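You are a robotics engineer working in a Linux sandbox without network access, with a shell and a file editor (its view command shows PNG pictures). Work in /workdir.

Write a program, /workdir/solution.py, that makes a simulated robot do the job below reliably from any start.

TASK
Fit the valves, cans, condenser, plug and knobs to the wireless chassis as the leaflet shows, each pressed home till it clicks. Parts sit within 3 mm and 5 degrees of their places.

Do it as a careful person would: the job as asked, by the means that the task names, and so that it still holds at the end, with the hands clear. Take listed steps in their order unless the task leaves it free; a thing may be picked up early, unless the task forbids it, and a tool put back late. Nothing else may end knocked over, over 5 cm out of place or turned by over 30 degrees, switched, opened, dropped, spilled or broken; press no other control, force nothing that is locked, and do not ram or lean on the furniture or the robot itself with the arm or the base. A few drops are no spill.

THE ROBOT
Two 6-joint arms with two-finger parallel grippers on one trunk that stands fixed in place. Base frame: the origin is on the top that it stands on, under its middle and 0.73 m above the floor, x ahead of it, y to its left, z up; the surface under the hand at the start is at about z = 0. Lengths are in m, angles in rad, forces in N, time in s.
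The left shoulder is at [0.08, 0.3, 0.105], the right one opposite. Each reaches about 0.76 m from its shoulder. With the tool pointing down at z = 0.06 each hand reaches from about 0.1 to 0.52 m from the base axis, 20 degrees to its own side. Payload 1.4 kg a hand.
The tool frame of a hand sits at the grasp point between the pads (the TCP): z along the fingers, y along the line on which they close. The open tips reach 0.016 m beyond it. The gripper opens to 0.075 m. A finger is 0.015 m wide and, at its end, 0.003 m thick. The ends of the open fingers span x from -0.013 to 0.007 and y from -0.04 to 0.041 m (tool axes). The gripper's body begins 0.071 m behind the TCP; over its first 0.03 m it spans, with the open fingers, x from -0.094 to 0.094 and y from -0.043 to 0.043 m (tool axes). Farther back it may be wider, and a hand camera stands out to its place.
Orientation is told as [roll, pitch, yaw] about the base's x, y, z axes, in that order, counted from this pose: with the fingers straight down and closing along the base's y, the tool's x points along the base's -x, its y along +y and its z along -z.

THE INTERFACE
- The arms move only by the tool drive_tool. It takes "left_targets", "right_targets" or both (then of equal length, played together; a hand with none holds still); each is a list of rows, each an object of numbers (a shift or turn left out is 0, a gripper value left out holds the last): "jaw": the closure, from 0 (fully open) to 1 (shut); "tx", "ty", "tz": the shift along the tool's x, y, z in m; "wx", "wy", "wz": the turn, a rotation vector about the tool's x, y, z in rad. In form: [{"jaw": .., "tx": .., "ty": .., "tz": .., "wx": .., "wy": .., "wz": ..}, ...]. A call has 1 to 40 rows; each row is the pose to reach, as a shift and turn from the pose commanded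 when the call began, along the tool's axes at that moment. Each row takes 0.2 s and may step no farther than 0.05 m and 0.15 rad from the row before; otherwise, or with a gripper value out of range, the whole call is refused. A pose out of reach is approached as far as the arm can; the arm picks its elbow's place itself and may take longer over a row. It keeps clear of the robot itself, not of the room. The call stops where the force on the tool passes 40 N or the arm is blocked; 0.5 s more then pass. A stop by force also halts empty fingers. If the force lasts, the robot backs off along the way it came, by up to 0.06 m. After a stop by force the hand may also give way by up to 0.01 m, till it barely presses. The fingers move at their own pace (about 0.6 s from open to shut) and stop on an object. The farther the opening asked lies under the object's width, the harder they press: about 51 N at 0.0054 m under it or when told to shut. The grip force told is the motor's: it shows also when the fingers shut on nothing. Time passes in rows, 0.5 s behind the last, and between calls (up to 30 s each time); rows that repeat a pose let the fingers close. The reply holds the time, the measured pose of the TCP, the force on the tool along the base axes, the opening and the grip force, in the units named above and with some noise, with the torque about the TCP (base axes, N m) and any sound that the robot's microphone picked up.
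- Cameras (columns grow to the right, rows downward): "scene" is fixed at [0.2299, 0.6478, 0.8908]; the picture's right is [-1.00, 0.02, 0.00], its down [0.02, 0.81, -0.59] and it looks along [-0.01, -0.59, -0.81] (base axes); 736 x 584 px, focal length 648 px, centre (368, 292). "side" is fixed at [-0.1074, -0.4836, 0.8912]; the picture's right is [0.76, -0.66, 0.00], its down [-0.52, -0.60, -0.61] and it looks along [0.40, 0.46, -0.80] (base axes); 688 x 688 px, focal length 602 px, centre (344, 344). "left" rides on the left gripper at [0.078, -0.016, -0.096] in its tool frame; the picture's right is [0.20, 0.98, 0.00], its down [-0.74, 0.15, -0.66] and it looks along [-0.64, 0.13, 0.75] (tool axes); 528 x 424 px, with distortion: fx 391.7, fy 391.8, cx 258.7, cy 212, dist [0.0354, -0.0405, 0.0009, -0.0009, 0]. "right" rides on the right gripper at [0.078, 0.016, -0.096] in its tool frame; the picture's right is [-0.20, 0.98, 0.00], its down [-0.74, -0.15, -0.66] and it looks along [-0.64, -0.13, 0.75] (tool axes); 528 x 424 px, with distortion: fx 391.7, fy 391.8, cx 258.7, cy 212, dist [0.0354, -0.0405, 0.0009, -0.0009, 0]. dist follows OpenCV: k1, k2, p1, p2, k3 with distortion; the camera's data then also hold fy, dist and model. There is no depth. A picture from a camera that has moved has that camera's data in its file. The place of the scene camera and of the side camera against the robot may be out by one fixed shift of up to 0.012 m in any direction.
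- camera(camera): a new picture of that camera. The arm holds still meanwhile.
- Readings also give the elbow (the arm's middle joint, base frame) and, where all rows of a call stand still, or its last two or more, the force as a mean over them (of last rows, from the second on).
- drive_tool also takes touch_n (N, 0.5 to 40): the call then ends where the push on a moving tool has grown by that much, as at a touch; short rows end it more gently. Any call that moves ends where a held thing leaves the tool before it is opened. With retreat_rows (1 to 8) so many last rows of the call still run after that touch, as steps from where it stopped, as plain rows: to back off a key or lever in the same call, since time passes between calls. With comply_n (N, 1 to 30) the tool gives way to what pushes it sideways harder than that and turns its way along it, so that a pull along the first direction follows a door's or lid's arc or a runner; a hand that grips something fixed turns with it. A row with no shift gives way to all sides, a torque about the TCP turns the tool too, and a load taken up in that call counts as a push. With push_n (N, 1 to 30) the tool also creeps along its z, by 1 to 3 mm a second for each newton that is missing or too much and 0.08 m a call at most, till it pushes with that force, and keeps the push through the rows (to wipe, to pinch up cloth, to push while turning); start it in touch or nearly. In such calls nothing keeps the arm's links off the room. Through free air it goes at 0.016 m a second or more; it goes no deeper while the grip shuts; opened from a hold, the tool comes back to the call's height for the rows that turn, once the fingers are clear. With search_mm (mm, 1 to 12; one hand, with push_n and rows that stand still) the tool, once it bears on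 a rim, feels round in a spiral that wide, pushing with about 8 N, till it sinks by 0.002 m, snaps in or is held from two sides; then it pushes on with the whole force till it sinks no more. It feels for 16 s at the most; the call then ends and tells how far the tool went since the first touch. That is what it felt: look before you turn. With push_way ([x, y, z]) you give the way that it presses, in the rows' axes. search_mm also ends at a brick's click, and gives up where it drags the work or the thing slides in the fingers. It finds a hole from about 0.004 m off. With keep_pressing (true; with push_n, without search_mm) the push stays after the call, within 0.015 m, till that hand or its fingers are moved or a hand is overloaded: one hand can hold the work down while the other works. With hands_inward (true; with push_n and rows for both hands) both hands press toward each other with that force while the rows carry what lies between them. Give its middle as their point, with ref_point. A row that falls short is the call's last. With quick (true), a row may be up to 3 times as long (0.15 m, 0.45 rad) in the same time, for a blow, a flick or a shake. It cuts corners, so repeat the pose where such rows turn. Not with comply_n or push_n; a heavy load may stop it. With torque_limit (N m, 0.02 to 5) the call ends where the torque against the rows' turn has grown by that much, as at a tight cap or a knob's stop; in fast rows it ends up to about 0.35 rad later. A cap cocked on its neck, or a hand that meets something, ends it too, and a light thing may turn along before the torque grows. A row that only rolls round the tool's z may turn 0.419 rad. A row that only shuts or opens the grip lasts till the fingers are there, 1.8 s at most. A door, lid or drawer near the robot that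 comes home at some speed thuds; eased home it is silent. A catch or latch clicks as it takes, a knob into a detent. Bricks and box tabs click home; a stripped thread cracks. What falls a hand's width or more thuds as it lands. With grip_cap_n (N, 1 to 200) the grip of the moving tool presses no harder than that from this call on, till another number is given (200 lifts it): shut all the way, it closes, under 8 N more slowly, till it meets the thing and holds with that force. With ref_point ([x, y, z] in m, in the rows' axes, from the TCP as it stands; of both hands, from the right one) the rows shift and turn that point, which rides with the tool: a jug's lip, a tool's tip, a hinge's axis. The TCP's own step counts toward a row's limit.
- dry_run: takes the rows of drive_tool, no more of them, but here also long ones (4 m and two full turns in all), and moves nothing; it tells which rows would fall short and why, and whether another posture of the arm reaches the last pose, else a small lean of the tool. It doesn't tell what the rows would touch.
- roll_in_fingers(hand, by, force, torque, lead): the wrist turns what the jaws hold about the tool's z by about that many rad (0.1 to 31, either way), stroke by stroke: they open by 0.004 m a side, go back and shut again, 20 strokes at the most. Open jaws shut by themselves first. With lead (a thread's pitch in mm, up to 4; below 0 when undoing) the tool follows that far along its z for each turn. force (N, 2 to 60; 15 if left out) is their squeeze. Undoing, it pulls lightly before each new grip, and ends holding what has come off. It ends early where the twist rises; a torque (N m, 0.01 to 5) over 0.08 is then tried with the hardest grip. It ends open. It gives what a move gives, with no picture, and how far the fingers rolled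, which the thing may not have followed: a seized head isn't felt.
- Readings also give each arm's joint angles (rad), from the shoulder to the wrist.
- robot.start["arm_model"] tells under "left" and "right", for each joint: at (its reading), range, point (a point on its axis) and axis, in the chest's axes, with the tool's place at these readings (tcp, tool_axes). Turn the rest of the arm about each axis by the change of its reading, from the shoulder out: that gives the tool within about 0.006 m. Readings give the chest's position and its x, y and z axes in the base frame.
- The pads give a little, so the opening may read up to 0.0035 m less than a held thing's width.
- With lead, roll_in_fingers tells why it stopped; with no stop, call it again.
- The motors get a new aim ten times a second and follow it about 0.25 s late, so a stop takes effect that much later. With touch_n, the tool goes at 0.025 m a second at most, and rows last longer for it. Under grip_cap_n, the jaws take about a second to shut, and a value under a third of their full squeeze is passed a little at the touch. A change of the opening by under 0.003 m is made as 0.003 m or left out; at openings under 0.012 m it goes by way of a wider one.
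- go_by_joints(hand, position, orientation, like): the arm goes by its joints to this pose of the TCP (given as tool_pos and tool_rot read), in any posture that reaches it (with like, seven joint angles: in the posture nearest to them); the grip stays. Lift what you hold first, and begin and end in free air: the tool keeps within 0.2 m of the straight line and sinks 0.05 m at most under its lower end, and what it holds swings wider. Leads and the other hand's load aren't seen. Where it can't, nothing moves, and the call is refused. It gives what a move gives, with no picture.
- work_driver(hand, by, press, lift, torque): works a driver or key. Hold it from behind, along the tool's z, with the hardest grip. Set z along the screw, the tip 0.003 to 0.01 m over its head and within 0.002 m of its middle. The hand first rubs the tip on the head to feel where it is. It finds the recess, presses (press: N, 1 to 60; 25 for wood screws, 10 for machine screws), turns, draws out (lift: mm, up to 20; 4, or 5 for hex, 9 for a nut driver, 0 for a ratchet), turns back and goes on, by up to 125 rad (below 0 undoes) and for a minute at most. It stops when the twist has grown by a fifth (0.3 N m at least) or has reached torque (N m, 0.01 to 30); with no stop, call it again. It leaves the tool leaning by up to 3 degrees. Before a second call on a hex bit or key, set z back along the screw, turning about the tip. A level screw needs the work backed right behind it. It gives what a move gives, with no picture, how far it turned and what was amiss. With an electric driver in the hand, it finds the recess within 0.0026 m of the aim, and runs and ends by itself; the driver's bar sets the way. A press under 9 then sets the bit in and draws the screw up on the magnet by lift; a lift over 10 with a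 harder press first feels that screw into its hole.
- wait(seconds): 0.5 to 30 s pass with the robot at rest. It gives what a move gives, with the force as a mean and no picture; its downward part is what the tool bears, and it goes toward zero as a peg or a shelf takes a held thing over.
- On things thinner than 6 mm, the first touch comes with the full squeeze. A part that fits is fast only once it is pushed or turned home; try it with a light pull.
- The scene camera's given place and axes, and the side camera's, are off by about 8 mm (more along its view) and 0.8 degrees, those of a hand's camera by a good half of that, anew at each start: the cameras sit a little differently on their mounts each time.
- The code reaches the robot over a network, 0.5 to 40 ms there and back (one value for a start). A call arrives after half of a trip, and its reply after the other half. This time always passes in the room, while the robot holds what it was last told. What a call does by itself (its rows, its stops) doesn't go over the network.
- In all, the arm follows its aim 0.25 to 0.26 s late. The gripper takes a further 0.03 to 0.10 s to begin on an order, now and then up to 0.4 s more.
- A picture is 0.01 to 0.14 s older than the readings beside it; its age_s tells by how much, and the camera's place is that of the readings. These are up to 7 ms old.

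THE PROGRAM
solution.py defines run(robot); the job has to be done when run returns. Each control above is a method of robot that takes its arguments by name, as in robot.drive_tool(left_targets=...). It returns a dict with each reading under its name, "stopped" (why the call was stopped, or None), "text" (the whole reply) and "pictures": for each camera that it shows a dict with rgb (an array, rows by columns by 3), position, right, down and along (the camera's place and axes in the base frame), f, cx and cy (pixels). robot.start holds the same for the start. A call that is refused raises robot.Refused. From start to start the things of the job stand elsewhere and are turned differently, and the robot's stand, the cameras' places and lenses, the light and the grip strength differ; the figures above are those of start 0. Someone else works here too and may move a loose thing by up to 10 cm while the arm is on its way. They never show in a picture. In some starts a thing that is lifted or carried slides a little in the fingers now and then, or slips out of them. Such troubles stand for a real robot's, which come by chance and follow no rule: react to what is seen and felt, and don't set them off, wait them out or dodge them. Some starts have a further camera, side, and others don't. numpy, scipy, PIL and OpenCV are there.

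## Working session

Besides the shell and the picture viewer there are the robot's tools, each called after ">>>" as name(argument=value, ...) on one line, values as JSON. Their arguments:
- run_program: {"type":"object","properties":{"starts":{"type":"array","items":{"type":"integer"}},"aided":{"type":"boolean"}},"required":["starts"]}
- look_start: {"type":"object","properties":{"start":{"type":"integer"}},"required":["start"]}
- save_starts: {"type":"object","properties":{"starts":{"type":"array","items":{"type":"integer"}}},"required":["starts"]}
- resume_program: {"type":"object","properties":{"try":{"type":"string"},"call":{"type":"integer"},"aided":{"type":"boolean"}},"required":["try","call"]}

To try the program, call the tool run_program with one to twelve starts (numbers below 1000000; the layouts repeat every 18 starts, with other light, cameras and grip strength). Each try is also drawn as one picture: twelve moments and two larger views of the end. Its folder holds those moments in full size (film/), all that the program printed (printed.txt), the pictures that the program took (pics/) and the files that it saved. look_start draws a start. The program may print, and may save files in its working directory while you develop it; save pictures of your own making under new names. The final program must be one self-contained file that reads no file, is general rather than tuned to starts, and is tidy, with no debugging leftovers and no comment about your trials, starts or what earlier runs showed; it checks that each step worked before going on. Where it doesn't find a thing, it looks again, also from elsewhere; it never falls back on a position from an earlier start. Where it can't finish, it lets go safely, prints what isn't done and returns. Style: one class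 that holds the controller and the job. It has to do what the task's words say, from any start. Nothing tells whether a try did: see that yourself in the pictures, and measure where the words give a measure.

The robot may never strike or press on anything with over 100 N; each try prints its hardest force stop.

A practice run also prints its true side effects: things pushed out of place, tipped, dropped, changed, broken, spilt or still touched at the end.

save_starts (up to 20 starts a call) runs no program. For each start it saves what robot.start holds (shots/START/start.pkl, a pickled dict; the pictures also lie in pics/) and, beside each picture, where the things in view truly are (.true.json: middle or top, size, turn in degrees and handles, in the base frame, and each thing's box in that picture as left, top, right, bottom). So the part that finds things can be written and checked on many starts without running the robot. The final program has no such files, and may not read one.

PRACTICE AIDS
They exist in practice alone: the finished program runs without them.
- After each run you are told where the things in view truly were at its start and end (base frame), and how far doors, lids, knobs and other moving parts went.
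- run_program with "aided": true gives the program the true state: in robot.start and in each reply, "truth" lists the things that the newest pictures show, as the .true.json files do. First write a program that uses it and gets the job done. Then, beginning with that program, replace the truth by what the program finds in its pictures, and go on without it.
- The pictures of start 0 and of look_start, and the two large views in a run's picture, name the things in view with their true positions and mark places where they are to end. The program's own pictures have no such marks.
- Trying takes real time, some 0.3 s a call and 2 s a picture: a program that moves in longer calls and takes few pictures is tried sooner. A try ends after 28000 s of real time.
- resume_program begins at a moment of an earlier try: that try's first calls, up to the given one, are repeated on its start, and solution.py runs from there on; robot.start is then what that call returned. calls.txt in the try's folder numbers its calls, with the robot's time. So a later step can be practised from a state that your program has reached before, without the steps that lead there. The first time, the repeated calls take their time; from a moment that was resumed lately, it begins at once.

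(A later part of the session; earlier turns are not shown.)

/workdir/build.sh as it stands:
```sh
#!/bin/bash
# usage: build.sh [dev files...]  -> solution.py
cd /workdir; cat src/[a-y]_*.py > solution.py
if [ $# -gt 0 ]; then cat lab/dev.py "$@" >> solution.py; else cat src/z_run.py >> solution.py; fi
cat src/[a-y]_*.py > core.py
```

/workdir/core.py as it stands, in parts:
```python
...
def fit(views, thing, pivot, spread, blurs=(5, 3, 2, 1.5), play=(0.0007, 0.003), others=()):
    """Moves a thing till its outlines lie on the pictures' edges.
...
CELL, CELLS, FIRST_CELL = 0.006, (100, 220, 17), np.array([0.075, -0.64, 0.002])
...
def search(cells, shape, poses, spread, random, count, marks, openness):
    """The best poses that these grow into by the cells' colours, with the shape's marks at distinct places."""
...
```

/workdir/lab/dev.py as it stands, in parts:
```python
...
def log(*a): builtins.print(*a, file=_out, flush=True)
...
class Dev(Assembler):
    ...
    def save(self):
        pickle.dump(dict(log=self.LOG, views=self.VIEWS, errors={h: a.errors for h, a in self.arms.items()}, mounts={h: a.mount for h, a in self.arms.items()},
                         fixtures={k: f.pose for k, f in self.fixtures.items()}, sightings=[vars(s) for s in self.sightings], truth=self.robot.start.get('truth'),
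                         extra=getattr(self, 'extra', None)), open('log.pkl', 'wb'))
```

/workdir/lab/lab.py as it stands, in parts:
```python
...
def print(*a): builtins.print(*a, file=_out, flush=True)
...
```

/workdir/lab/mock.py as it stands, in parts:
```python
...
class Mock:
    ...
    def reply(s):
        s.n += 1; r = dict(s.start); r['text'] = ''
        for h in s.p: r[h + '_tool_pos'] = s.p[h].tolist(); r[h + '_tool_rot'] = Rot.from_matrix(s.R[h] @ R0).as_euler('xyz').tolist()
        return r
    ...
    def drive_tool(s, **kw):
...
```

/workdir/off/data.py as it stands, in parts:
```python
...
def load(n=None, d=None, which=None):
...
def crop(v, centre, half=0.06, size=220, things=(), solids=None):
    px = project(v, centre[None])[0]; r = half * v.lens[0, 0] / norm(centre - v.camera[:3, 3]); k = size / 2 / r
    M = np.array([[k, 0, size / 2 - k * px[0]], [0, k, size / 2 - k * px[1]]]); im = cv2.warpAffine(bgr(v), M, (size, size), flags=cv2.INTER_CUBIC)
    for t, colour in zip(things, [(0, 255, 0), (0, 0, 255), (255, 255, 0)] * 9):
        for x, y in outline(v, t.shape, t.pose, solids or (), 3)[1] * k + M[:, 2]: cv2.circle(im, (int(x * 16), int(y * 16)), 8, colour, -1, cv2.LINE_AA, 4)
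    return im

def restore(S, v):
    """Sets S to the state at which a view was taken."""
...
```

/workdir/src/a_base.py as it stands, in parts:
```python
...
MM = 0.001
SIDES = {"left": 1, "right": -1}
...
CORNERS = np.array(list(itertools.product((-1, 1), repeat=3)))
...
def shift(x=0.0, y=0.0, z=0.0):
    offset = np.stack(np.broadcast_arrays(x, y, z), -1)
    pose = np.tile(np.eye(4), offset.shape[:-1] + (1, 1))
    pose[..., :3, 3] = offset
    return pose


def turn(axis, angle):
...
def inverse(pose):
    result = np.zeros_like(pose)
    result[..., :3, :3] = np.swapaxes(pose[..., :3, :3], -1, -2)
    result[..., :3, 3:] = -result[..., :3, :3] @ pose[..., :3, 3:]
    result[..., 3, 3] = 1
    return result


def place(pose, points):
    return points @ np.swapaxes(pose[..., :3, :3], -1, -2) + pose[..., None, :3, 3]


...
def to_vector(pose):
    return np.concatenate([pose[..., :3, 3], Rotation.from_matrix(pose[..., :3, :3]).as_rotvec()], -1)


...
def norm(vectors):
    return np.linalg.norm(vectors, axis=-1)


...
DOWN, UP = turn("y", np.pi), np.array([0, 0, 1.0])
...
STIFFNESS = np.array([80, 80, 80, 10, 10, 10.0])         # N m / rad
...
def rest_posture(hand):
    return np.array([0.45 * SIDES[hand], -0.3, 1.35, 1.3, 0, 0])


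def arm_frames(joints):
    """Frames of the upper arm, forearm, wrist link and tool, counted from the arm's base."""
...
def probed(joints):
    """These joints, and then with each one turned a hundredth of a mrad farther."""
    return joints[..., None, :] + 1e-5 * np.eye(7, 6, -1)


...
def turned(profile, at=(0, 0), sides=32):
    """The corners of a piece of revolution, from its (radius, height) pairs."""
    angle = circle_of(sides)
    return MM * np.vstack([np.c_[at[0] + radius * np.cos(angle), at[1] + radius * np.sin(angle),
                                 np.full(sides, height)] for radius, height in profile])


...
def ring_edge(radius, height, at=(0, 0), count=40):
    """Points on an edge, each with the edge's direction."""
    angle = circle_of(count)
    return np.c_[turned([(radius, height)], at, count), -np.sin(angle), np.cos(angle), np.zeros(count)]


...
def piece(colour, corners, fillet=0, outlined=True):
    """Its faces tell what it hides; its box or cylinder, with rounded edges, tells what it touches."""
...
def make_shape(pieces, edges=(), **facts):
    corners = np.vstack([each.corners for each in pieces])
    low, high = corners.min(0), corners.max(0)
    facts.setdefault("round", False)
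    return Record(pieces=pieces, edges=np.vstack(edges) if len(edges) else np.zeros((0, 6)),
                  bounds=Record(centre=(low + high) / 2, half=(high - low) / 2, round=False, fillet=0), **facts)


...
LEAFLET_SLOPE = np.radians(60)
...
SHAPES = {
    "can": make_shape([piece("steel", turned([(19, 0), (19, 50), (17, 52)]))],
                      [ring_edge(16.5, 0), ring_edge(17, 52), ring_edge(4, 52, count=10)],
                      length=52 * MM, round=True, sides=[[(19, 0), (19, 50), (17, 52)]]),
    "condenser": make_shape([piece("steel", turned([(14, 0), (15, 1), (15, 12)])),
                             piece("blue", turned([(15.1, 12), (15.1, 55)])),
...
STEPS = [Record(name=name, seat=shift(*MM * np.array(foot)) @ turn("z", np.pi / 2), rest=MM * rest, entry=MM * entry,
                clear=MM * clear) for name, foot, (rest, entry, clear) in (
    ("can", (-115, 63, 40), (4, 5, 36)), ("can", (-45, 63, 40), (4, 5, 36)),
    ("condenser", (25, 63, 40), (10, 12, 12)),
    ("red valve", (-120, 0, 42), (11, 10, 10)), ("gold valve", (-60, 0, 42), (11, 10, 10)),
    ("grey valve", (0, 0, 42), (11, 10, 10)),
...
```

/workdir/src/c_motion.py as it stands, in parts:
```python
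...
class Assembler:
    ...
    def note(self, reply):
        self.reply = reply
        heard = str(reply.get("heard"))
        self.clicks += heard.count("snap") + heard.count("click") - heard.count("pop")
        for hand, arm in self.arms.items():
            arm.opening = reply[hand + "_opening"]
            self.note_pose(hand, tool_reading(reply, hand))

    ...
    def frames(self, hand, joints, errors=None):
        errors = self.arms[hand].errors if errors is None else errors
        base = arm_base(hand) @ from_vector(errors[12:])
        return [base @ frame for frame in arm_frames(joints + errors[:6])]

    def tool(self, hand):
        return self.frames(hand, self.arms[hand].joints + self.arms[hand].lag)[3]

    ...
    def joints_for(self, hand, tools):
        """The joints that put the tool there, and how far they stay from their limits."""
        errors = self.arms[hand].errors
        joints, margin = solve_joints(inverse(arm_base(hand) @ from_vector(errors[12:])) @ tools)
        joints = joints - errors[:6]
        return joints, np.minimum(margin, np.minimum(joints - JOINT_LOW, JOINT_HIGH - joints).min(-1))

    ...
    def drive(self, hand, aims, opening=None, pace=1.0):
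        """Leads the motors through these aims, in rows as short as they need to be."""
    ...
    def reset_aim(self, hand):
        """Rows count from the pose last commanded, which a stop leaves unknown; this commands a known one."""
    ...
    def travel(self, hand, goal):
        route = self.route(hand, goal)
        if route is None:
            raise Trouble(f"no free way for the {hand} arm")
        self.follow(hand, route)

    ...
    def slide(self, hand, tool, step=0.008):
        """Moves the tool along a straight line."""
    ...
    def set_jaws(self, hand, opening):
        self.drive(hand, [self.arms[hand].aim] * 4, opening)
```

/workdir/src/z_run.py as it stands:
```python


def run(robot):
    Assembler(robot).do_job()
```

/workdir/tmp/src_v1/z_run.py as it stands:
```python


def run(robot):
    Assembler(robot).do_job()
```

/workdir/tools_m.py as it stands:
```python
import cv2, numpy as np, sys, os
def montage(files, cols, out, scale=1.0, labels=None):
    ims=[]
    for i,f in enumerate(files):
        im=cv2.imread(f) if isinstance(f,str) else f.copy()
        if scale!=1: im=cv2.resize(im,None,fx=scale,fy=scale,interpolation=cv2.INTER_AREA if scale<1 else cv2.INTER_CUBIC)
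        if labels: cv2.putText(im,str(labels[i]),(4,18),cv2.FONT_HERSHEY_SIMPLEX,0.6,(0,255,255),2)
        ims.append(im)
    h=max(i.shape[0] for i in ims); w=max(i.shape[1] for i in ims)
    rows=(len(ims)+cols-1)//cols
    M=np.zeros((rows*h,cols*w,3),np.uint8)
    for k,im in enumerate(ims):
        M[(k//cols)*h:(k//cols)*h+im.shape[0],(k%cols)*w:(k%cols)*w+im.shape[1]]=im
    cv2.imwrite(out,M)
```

```bash
cd /workdir; cat > lab/t7.py <<'E'
def run(robot):
    S = Dev(robot); S.extra = []
    try:
        for hand in SIDES:
            S.reset_aim(hand); S.slide(hand, shift(-0.03, 0, 0.06) @ S.tool(hand) @ turn('y', -0.25), 0.02)
        for hand in SIDES: S.travel(hand, rest_posture(hand))
        S.clutter = np.full(CELLS, 1.0); S.chassis.pose = shift(.33, .005) @ turn('z', -np.pi / 2)
        S.fixtures['leaflet'].pose = shift(.489, -.012, .004) @ turn('z', -np.pi / 2) @ turn('x', LEAFLET_SLOPE)
        hand = 'left'; arm = S.arms[hand]
        p = np.array([0.394, -0.1025, 0.08]); az = np.arctan2(p[1] - 0.3 * SIDES[hand], p[0] - 0.06)
        def state(tag):
            a, b = arm_frames(arm.aim)[3], arm_frames(arm.joints)[3]
            log('   ', tag, 'lag', ((a - b)[:3, 3] * 1000).round(), 'tool', (to_vector(inverse(b) @ a) * 1000).round(), 'j', ((arm.aim - arm.joints) * 1000).round(), S.reply[hand + '_force'], (S.tool(hand)[:3, 3] * 1000).round(1), S.reply['time_s'])
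        def lead(F):
            pts = (S.frames(hand, probed(arm.joints))[3] @ shift(z=0.015))[:, :3, 3]
            return (pts[1:] - pts[:1]) / 1e-5 @ F / STIFFNESS
        out = np.array([np.cos(az), np.sin(az), 0])
        for lean, radial, mode in ((0.7, 0, 'slow'), (0.7, -0.25, 'slow'), (0.7, 0.15, 'slow'), (0.35, 0, 'slow'), (0.7, 0, 'fast'), (0.7, 0, 'push'), (0.7, 0, 'pushonly')):
            T = shift(*p) @ turn('z', az) @ turn('y', -lean) @ DOWN @ shift(z=-0.015)
            log(hand, lean, radial, mode, S.joints_for(hand, T))
            S.set_jaws(hand, 0); S.travel(hand, S.joints_for(hand, shift(z=0.04) @ T)[0]); S.slide(hand, shift(z=-0.006) @ T)
            way = -UP + radial * out
            try:
                for f in {'slow': (6, 12, *np.arange(14, 34, 1.5)), 'fast': (6, 12, 14), 'push': (6, 12, 14), 'pushonly': (6,)}[mode]:
                    aim = arm.joints + lead(f * way)
                    S.drive(hand, [(arm.aim + aim) / 2, aim, aim]); state(f)
                    if norm(S.tool(hand)[:2, 3] - T[:2, 3]) > 0.025: break
                if mode == 'fast':
                    for f in (19, 23, 27):
                        base = arm.aim; aim = arm.joints + lead(f * way); log('   pulse', f)
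                        S.drive(hand, [aim, base]); state(f)
                if mode.startswith('push'):
                    for f in (18, 22, 26, 30):
                        S.note(robot.drive_tool(left_targets=[{}] * 12, push_n=f, push_way=(-S.tool(hand)[2, :3]).tolist(), keep_pressing=True))
                        state(f); log([l for l in S.reply['text'].split('\n') if not l.startswith(('left', 'right', 'chest', 'time'))])
                        if S.reply['stopped']: break
                    S.reset_aim(hand)
                else: S.drive(hand, [arm.joints], pace=0.4)
            except Trouble as e: log('trouble', e)
            S.slide(hand, shift(z=0.04) @ S.tool(hand))
    except Exception: log(traceback.format_exc())
    finally: S.save()
E
./build.sh lab/t7.py
```

```text
(no output)
```

>>> run_program(starts=[0], aided=true)

```text
start 0: the program ran to its end; ended at 79 s after 57 calls; force stops 0; side effects: ra chassis is still touched; picture: runs/022_start0/film.png
truly, at the start (base frame, m): wireless chassis middle [0.33, 0.005, 0.04], turned -90.0 degrees; red valve middle [0.143, 0.346, 0.016], turned 139.0 degrees; gold valve middle [0.366, 0.211, 0.027], turned 35.0 degrees; grey valve middle [0.429, 0.383, 0.015], turned 86.0 degrees; slim glass valve middle [0.286, 0.193, 0.024], turned 128.0 degrees; fat glass valve middle [0.327, 0.369, 0.02], turned 83.0 degrees; screening can middle [0.413, -0.188, 0.029], turned 137.0 degrees; screening can middle [0.563, -0.345, 0.019], turned 152.0 degrees; blue condenser middle [0.415, -0.337, 0.04], turned -90.0 degrees; brown knob middle [0.263, -0.352, 0.02], turned 45.0 degrees; cream knob middle [0.303, -0.2, 0.02], turned -92.0 degrees; brown knob middle [0.243, -0.27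, 0.02], turned -9.0 degrees; black voltage plug middle [0.342, -0.284, 0.017], turned -73.0 degrees; valve board middle [0.34, 0.27, 0.01], turned -90.0 degrees; knob board middle [0.34, -0.275, 0.011], turned -90.0 degrees; checked cloth middle [0.33, 0.477, 0.022], its own corners [[0.297, 0.388, 0.001], [0.413, 0.452, 0.001], [0.427, 0.48, 0.001], [0.192, 0.529, 0.001]], 28% lying open
truly, at the end (base frame, m): wireless chassis middle [0.33, 0.005, 0.04], turned -90.0 degrees; red valve middle [0.143, 0.346, 0.016], turned 139.0 degrees; gold valve middle [0.366, 0.211, 0.027], turned 35.0 degrees; grey valve middle [0.429, 0.383, 0.015], turned 86.0 degrees; slim glass valve middle [0.286, 0.193, 0.024], turned 128.0 degrees; fat glass valve middle [0.327, 0.369, 0.02], turned 83.0 degrees; screening can middle [0.413, -0.188, 0.029], turned 137.0 degrees; screening can middle [0.563, -0.345, 0.019], turned 152.0 degrees; blue condenser middle [0.415, -0.337, 0.04], turned -90.0 degrees; brown knob middle [0.263, -0.352, 0.02], turned 45.0 degrees; cream knob middle [0.303, -0.2, 0.02], turned -92.0 degrees; brown knob middle [0.243, -0.27, 0.02], turned -9.0 degrees; black voltage plug middle [0.342, -0.284, 0.017], turned -73.0 degrees; knob board middle [0.34, -0.275, 0.011], turned -90.0 degrees; wireless leaflet middle [0.583, 0.061, 0.133], turned -94.0 degrees; yellow shirt middle [0.317, -0.479, 0.024], its own corners (two of the hem, then the upper outer ends) [[0.221, -0.466, 0.005], [0.403, -0.391, 0.003], [0.36, -0.454, 0.008], [0.323, -0.534, 0.003]], the middle of its top edge [0.293, -0.413, 0.001], 20% lying open
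```

```bash
cd /workdir; cut -c1-230 runs/022_start0/out.txt | sed 's/  */ /g; s/\. / /g; s/\.\]/]/g'
```

```text
left 0.7 0 slow (array([-0.8781, 0.4823, 1.4689, 0.4903, 0 , -0 ]), np.float64(0.4393826808214161))
 6 lag [-17 21 -37] tool [ 45 0 10 1 154 -4] j [ 2 38 23 93 -2 -2] [0.1, -0.3, 5.8] [390.2 -99.1 95.3] 21.1
 12 lag [-34 42 -69] tool [ 86 -0 16 2 288 -5] j [ 1 75 57 156 -0 -3] [0.4, -0.9, 11.9] [388.9 -98 93.4] 22.2
 14.0 lag [-42 51 -79] tool [101 -1 16 4 341 -2] j [ 1 88 66 187 -1 -1] [-0.8, 1.2, 13.9] [388.4 -97.6 92.5] 23.3
 15.5 lag [-47 58 -86] tool [112 -1 16 4 380 -3] j [ 1 99 71 210 -1 -2] [0.1, -0.4, 16.0] [387.7 -97.3 91.7] 24.4
 !! 26.0 ['stops so far: 1', 'stopped in row 3 (left hand): the arm was blocked (hand on something outside); the commanded pose is now the measured one']
trouble stopped in row 3 (left hand): the arm was blocked (hand on something outside); the commanded pose is now the measured one
left 0.7 -0.25 slow (array([-0.8781, 0.4823, 1.4689, 0.4903, 0 , -0 ]), np.float64(0.4393826808214161))
 6 lag [-22 28 -42] tool [ 54 1 8 -3 187 -4] j [ 2 38 30 118 1 -3] [3.8, -3.2, 5.8] [389.3 -97.3 94.9] 34.7
 12 lag [-46 56 -74] tool [104 -1 9 1 359 -4] j [ 0 74 68 217 -0 -5] [4.1, -4.3, 11.9] [388 -95.7 92.7] 35.8
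 !! 37.5 ['stops so far: 2', 'stopped in row 3 (left hand): the arm was blocked (hand on something outside); the commanded pose is now the measured one']
trouble stopped in row 3 (left hand): the arm was blocked (hand on something outside); the commanded pose is now the measured one
left 0.7 0.15 slow (array([-0.8781, 0.4823, 1.4689, 0.4903, 0 , -0 ]), np.float64(0.4393826808214161))
 6 lag [-13 17 -34] tool [ 39 0 12 1 127 -3] j [ 2 38 23 66 -3 -2] [0.7, 0.2, 6.6] [390.1 -98.1 95.6] 46.0
 12 lag [-28 34 -64] tool [ 76 -0 19 0 246 -3] j [ 0 74 49 123 -0 -4] [-2.4, 3.5, 10.4] [389.6 -97.6 93.6] 47.1
 14.0 lag [-34 41 -75] tool [ 89 -0 22 2 287 -1] j [ 1 87 62 138 -2 -1] [0.0, 0.6, 13.3] [389.2 -97.7 93.3] 48.2
 15.5 lag [-37 46 -81] tool [ 98 -0 23 1 318 -1] j [ 0 98 65 155 -0 -2] [-2.1, 3.5, 15.1] [388.5 -97.3 92.6] 49.3
 17.0 lag [-42 51 -88] tool [107 -0 24 4 348 1] j [ 1 106 73 169 -4 1] [-0.2, 0.9, 16.9] [388.1 -97.2 92.2] 50.4
 18.5 lag [-46 56 -93] tool [116 -1 24 4 378 1] j [ 0 114 80 183 -3 -1] [-1.6, 0.4, 19.2] [388.1 -97.1 91.6] 51.5
 20.0 lag [-51 60 -99] tool [124 -2 24 1 408 2] j [ -3 126 83 200 2 -2] [-3.2, 2.9, 19.1] [387.6 -96.9 91 ] 52.7
 21.5 lag [ -54 66 -104] tool [132 -1 24 5 433 0] j [ 2 133 90 211 -4 0] [-4.1, 4.2, 20.3] [387 -96.1 89.1] 53.8
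 !! 55.4 ['stops so far: 3', 'stopped in row 3 (left hand): the arm was blocked (hand on something outside); the commanded pose is now the measured one']
trouble stopped in row 3 (left hand): the arm was blocked (hand on something outside); the commanded pose is now the measured one
left 0.35 0 slow (array([-0.8781, 0.9708, 0.5139, 1.3069, -0 , 0 ]), np.float64(-0.0381314695841703))
 6 lag [ -7 8 -25] tool [19 0 20 1 85 -3] j [ 1 37 23 25 -1 -2] [3.8, -5.7, 9.8] [388.1 -96.2 98.5] 64.5
 12 lag [-15 18 -48] tool [ 38 -0 37 1 170 -2] j [-0 72 45 53 -1 -2] [-3.3, 2.2, 9.1] [387.9 -95.6 97.4] 65.6
 14.0 lag [-18 21 -56] tool [ 45 -0 43 0 200 -0] j [-0 88 46 65 0 -0] [-0.8, -0.6, 13.4] [387.9 -95.5 97.3] 66.8
 15.5 lag [-19 24 -61] tool [ 49 0 47 2 218 -2] j [ 1 92 64 63 -2 -1] [-2.1, 2.5, 15.1] [387 -95.5 96.6] 67.9
 17.0 lag [-21 26 -66] tool [ 54 0 51 1 239 -2] j [ 1 103 64 71 -0 -1] [-0.1, -0.3, 17.4] [386.5 -95.6 96.4] 69.0
 18.5 lag [-24 28 -71] tool [ 58 -1 55 2 260 2] j [ -0 118 59 84 -1 1] [-4.2, 4.7, 15.4] [386.3 -94.9 95.9] 70.1
 20.0 lag [-26 31 -76] tool [ 63 -0 59 1 280 -1] j [ 0 127 62 90 -0 -1] [-0.7, 0.4, 20.6] [385.8 -94.6 95.2] 71.2
 21.5 lag [-28 34 -81] tool [ 68 -0 63 1 296 -1] j [ 0 125 89 81 -0 -1] [-0.7, 0.9, 20.1] [385.5 -94.6 94.4] 72.3
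 23.0 lag [-29 36 -86] tool [ 71 -0 66 4 318 1] j [ 1 151 62 105 -3 2] [0.8, -0.5, 22.9] [384.6 -94.1 93.5] 73.5
 24.5 lag [-32 39 -91] tool [ 77 -1 70 2 337 -1] j [ 0 149 90 97 -1 -2] [1.5, -0.6, 25.3] [384.5 -94.3 93.2] 74.6
 26.0 lag [-34 41 -96] tool [ 81 -1 74 2 355 0] j [ -1 160 93 103 -0 -1] [-1.3, 1.7, 23.7] [384.3 -93.8 92.8] 75.7
 27.5 lag [-36 44 -97] tool [ 84 -1 75 4 370 -2] j [ 1 165 93 112 -3 -1] [-2.2, 3.0, 24.6] [383.8 -93.7 89.9] 76.8
 29.0 lag [ -38 46 -103] tool [ 89 -1 79 4 387 0] j [ 0 174 103 110 -2 -0] [-4.2, 5.0, 24.1] [383.5 -93.5 87.4] 77.9
 !! 78.6 ['stops so far: 4', 'stopped in row 1 (left hand): the arm was blocked (hand on something outside); the commanded pose is now the measured one']
trouble stopped in row 1 (left hand): the arm was blocked (hand on something outside); the commanded pose is now the measured one
Traceback (most recent call last):
 File "solution.py", line 1982, in run
 S.slide(hand, shift(z=0.04) @ S.tool(hand))
 ~~~~~~~^^^^^^^^^^^^^^^^^^^^^^^^^^^^^^^^^^^^
 File "solution.py", line 1146, in slide
 raise Trouble("a straight move leaves the arm's reach")
<run_path>.Trouble: a straight move leaves the arm's reach
```

```bash
cd /workdir
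cd off; cat > pl1.py <<'E'
from data import *
import re
ims=[]
d='/workdir/runs/021_start4'
L=open(d+'/out.txt').read().split('\n')
vs=sorted({int(re.search(r'see v(\d+)',l).group(1)) for l in L if 'see v' in l and 'brown knob' in l}); print(vs)
vs=[vs[k] for k in (0,1,2,4,5,13,-2,-1)]
S,V=load(d=d,which=vs)
for w in V:
    restore(S,w); name,g,seen=w.rec['seen'][0]
    c=(seen@shift(z=0.01))[:3,3]
    ims.append(crop(w,c,0.024,440,[Record(shape=SHAPES[name],pose=seen)]))
montage(ims,4,'/workdir/tmp/m.png',1,vs)
E
OMP_NUM_THREADS=1 python3 pl1.py; grep -E "see v.*brown" ../runs/021_start4/out.txt | head -5 | cut -c1-170
```

```text
[58, 59, 60, 61, 62, 63, 64, 65, 66, 67, 68, 69, 70, 71, 72, 73, 74, 75, 76, 77, 78, 79, 80, 81, 82]
 423.4   619 c135     see v58 brown knob rating 0.91 n 94 moved [1.8 -0.9 3.4 mm | -0.8 -2.4 -0.0 deg] tilt 2.6 ('T', [3, -13, 4], 0)
 426.1   621 c137     see v59 brown knob rating 0.90 n 100 moved [1.2 -1.2 -0.2 mm | -0.4 -0.4 0.0 deg] tilt 3.0 ('T', [4, -14, 4], 0)
 433.1   629 c142    see v60 brown knob rating 0.93 n 82 moved [-1.5 -0.6 -0.4 mm | -0.3 -0.9 -0.0 deg] tilt 2.4 ('T', [3, -14, 5], 0)
 439.3   637 c144    see v61 brown knob rating 0.94 n 80 moved [-0.2 0.1 0.2 mm | 0.8 1.0 0.0 deg] tilt 1.4 ('T', [2, -4, 4], 2)
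 442.2   641 c146    see v62 brown knob rating 0.94 n 80 moved [-0.1 0.0 0.0 mm | 0.7 0.4 0.1 deg] tilt 0.6 ('T', [2, -4, 4], 3)
```

View /workdir/tmp/m.png

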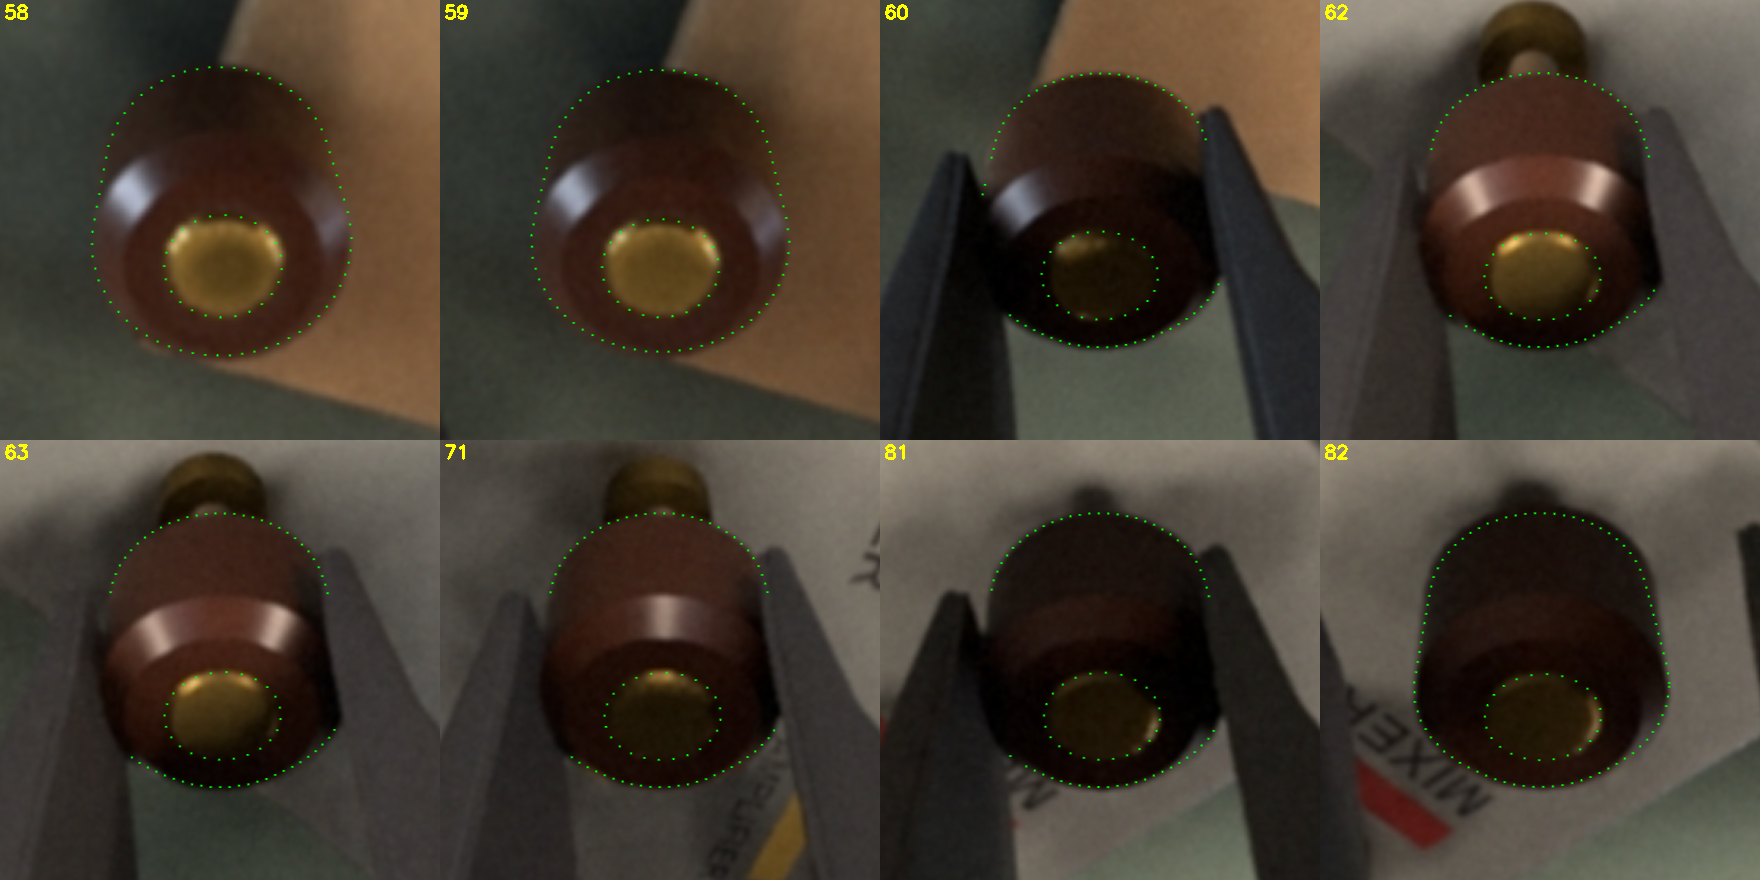

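```bash
cd /workdir/off; cat > sz.py <<'E'
from data import *
import re, collections
def cases(runs):
    out=collections.defaultdict(list)
    for d in runs:
        L=open(d+'/out.txt').read().split('\n'); got=[]
        for i,l in enumerate(L):
            m=re.search(r"part against seat.*'TRUE', \[(.*?)\], (\d+)",l)
            if m:
                s=re.search(r'see v(\d+) (.*?) rating',L[i-2])
                if s: got.append((int(s.group(1)),s.group(2),eval(m.group(1)),int(m.group(2))))
        by=collections.defaultdict(list)
        for g in got: by[g[1]].append(g)
        got=[g for v in by.values() for g in v[::max(1,len(v)//4)][:4]]
        S,V=load(d=d,which=[g[0] for g in got]); V={v.index:v for v in V}
        for k,name,t,tilt in got:
            w=V[k]; restore(S,w); w.likeness=None
            if 'chassis' not in w.rec: continue
            seen=w.rec['seen'][0][2]; ch=w.rec['chassis']
            mid=place(inverse(ch),(seen@shift(z=SHAPES[name].length/2))[None,:3,3])[0]
            st=min(STEPS,key=lambda s:norm(s.seat[:2,3]-mid[:2]))
            out[name].append((d[-7:],w,seen,ch@st.seat,t,tilt,[Record(shape=S.chassis.shape,pose=ch)],S.tool(w.hand)))
    return out
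def test(C,name,shape,quiet=False):
    e=[]
    for d,w,seen,goal,t,tilt,others,tool in C[name]:
        p=seen
        for _ in range(2): p=fit([w],Record(shape=shape,pose=p),tool,(0.01,0.002,0.01,0.03,0.1,0.03),(3.5,2.5,1.7,1.3),(0.0002,0.001),others).pose
        r=inverse(goal)@p; z=1000*((r@shift(z=shape.length/2))[2,3]-shape.length/2)
        e.append((z-t[2],np.degrees(np.arccos(min(r[2,2],1)))-tilt))
    e=np.array(e); print(name,'n',len(e),'dz mean %.1f sd %.1f'%(e[:,0].mean(),e[:,0].std()),'tilt %.1f sd %.1f'%(e[:,1].mean(),e[:,1].std()), '' if quiet else e[:,0].round().astype(int))
if __name__=='__main__':
    C=cases(sorted(glob.glob('/workdir/runs/02[01]_start*')))
    pickle.dump(dict(C),open('/workdir/tmp/sz.pkl','wb'))
    for name in C: test(C,name,SHAPES[name])
E
cd ..; ./build.sh; cd off; OMP_NUM_THREADS=1 python3 sz.py
```

```text
plug n 39 dz mean -5.1 sd 2.2 tilt 0.0 sd 2.2 [ -2  -4  -3  -4  -7  -6  -5  -6  -8  -7  -7  -7  -3  -5  -5  -4  -2  -2  -5  -3  -3  -4  -6  -7  -1   0  -3  -3  -5  -6 -10  -4  -9  -8  -8  -6  -6  -7  -7]
red valve n 11 dz mean -1.1 sd 1.4 tilt 0.5 sd 2.8 [-1  0  0  0 -4 -3 -3 -1 -1  0  0]
condenser n 3 dz mean -0.5 sd 0.3 tilt 0.1 sd 0.5 [ 0 -1 -1]
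brown knob n 4 dz mean 4.3 sd 0.4 tilt -1.7 sd 1.4 [4 5 5 4]
fat glass valve n 3 dz mean 0.0 sd 0.7 tilt -0.1 sd 1.8 [ 0  1 -1]
can n 4 dz mean 0.2 sd 0.5 tilt -0.1 sd 0.2 [ 0 -1  1  0]
slim glass valve n 3 dz mean -0.6 sd 0.4 tilt 0.9 sd 0.8 [ 0  0 -1]
```

```bash
cd /workdir/off; cat > sz2.py <<'E'
from sz import *
C=pickle.load(open('/workdir/tmp/sz.pkl','rb'))
def rb(h,c,zc):
    pts=np.vstack([CORNERS*(np.array(h)-c*(1-e)) for e in np.eye(3)])+(0,0,zc); return MM*pts
def plug(h,c,zc,pin=[(1.2, 0), (1.9, 1.5), (1.9, 10)],edges=()):
    return make_shape([piece("black", rb(h,c,zc))]+[piece("gold", turned(pin, (0, y), 12)) for y in (-7.5, 7.5)],edges,length=30*MM)
for c in (0.6,0.9,1.2,1.5): print(c,end=' '); test(C,'plug',plug((7,14,10),c,20))
for h in ((6.8,14,10),(6.6,13.8,9.8)): print(h,end=' '); test(C,'plug',plug(h,0.9,20))
def knob(profile,cap,top):
    return make_shape([piece('brown', turned(profile), fillet=2), piece("gold", turned([(cap, 17), (cap, top+.3)]), outlined=False)], [ring_edge(cap, top, count=24)],length=20*MM,round=True)
for pr in ([(13.5,0),(13.5,15.5),(10.5,19)],[(12.8,0),(13.5,.7),(13.5,16),(10.5,20)],[(12.5,0),(13.5,1),(13.5,16),(10.5,19)],[(13.5,0),(13.5,16),(10.5,20)]):
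  for top in (19.4,20.2): print(pr,top,end=' '); test(C,'brown knob',knob(pr,6,top))
E
OMP_NUM_THREADS=1 python3 sz2.py
```

```text
0.6 plug n 39 dz mean -4.0 sd 1.8 tilt 0.6 sd 2.1 [ -2  -4  -3  -4  -5  -5  -4  -4  -6  -5  -5  -5  -2  -5  -4  -4  -2  -2  -4  -2  -3  -3  -3  -6  -1   0  -3  -2  -3  -4 -11  -3  -6  -6  -6  -4  -4  -5  -5]
0.9 plug n 39 dz mean -3.4 sd 2.2 tilt 1.0 sd 2.0 [ -2  -3  -2  -4  -4  -4  -3  -3  -4  -4  -4  -4  -2  -4  -4  -3  -2  -1  -3  -2  -2  -2  -2  -5   0   0  -2  -2  -2  -3 -13  -2  -5  -4  -5  -3  -4  -4  -9]
1.2 plug n 39 dz mean -3.0 sd 2.8 tilt 1.3 sd 1.9 [ -2  -2  -2  -3  -3  -3  -2  -2  -3  -3  -3  -3  -2  -4  -3  -3  -2   0  -2  -1  -2  -2  -1  -5  -1   0  -2  -1  -1  -2 -15  -1  -4  -3  -1  -9  -2  -9  -8]
1.5 plug n 39 dz mean -2.2 sd 2.3 tilt 1.7 sd 2.2 [ -1  -2  -1  -3  -2  -2  -1  -1  -2  -2  -2  -2  -1  -3  -3  -3  -1   0  -2  -1  -1  -1  -1  -4  -1   0  -1   0   0  -1 -12  -1  -2  -2   0  -7  -1  -7  -7]
(6.8, 14, 10) plug n 39 dz mean -2.5 sd 1.7 tilt 0.3 sd 1.8 [ -1  -1  -1  -3  -4  -3  -2  -2  -4  -3  -3  -4  -1  -3  -3  -2  -1  -1  -2  -1  -2  -1  -2  -2  -1   0  -1  -1  -1  -2 -10  -1  -5  -4  -4  -3  -3  -4  -3]
(6.6, 13.8, 9.8) plug n 39 dz mean -1.0 sd 1.7 tilt 0.6 sd 1.7 [  0   0   0  -2  -2  -1  -1   0  -2  -1  -1  -2  -1  -1   0   0  -1   0  -1   0  -1   0   0  -1  -1   1   0   0   0  -1 -10   0  -1  -3  -3  -1  -1  -2  -2]
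[(13.5, 0), (13.5, 15.5), (10.5, 19)] 19.4 brown knob n 4 dz mean 1.5 sd 0.4 tilt -0.5 sd 0.6 [1 2 2 2]
[(13.5, 0), (13.5, 15.5), (10.5, 19)] 20.2 brown knob n 4 dz mean 1.4 sd 0.4 tilt 1.7 sd 0.5 [1 2 2 1]
[(12.8, 0), (13.5, 0.7), (13.5, 16), (10.5, 20)] 19.4 brown knob n 4 dz mean 0.8 sd 0.5 tilt 1.0 sd 1.4 [0 1 1 1]
[(12.8, 0), (13.5, 0.7), (13.5, 16), (10.5, 20)] 20.2 brown knob n 4 dz mean 0.5 sd 0.4 tilt -0.3 sd 0.5 [0 1 1 1]
[(12.5, 0), (13.5, 1), (13.5, 16), (10.5, 19)] 19.4 brown knob n 4 dz mean 2.0 sd 0.3 tilt -1.4 sd 0.8 [2 2 2 2]
[(12.5, 0), (13.5, 1), (13.5, 16), (10.5, 19)] 20.2 brown knob n 4 dz mean 1.7 sd 0.3 tilt 0.5 sd 0.6 [1 2 2 2]
[(13.5, 0), (13.5, 16), (10.5, 20)] 19.4 brown knob n 4 dz mean -0.4 sd 0.8 tilt 0.5 sd 1.3 [-2  0  0  0]
[(13.5, 0), (13.5, 16), (10.5, 20)] 20.2 brown knob n 4 dz mean -0.3 sd 0.6 tilt 0.2 sd 0.4 [-1  0  0  0]
```

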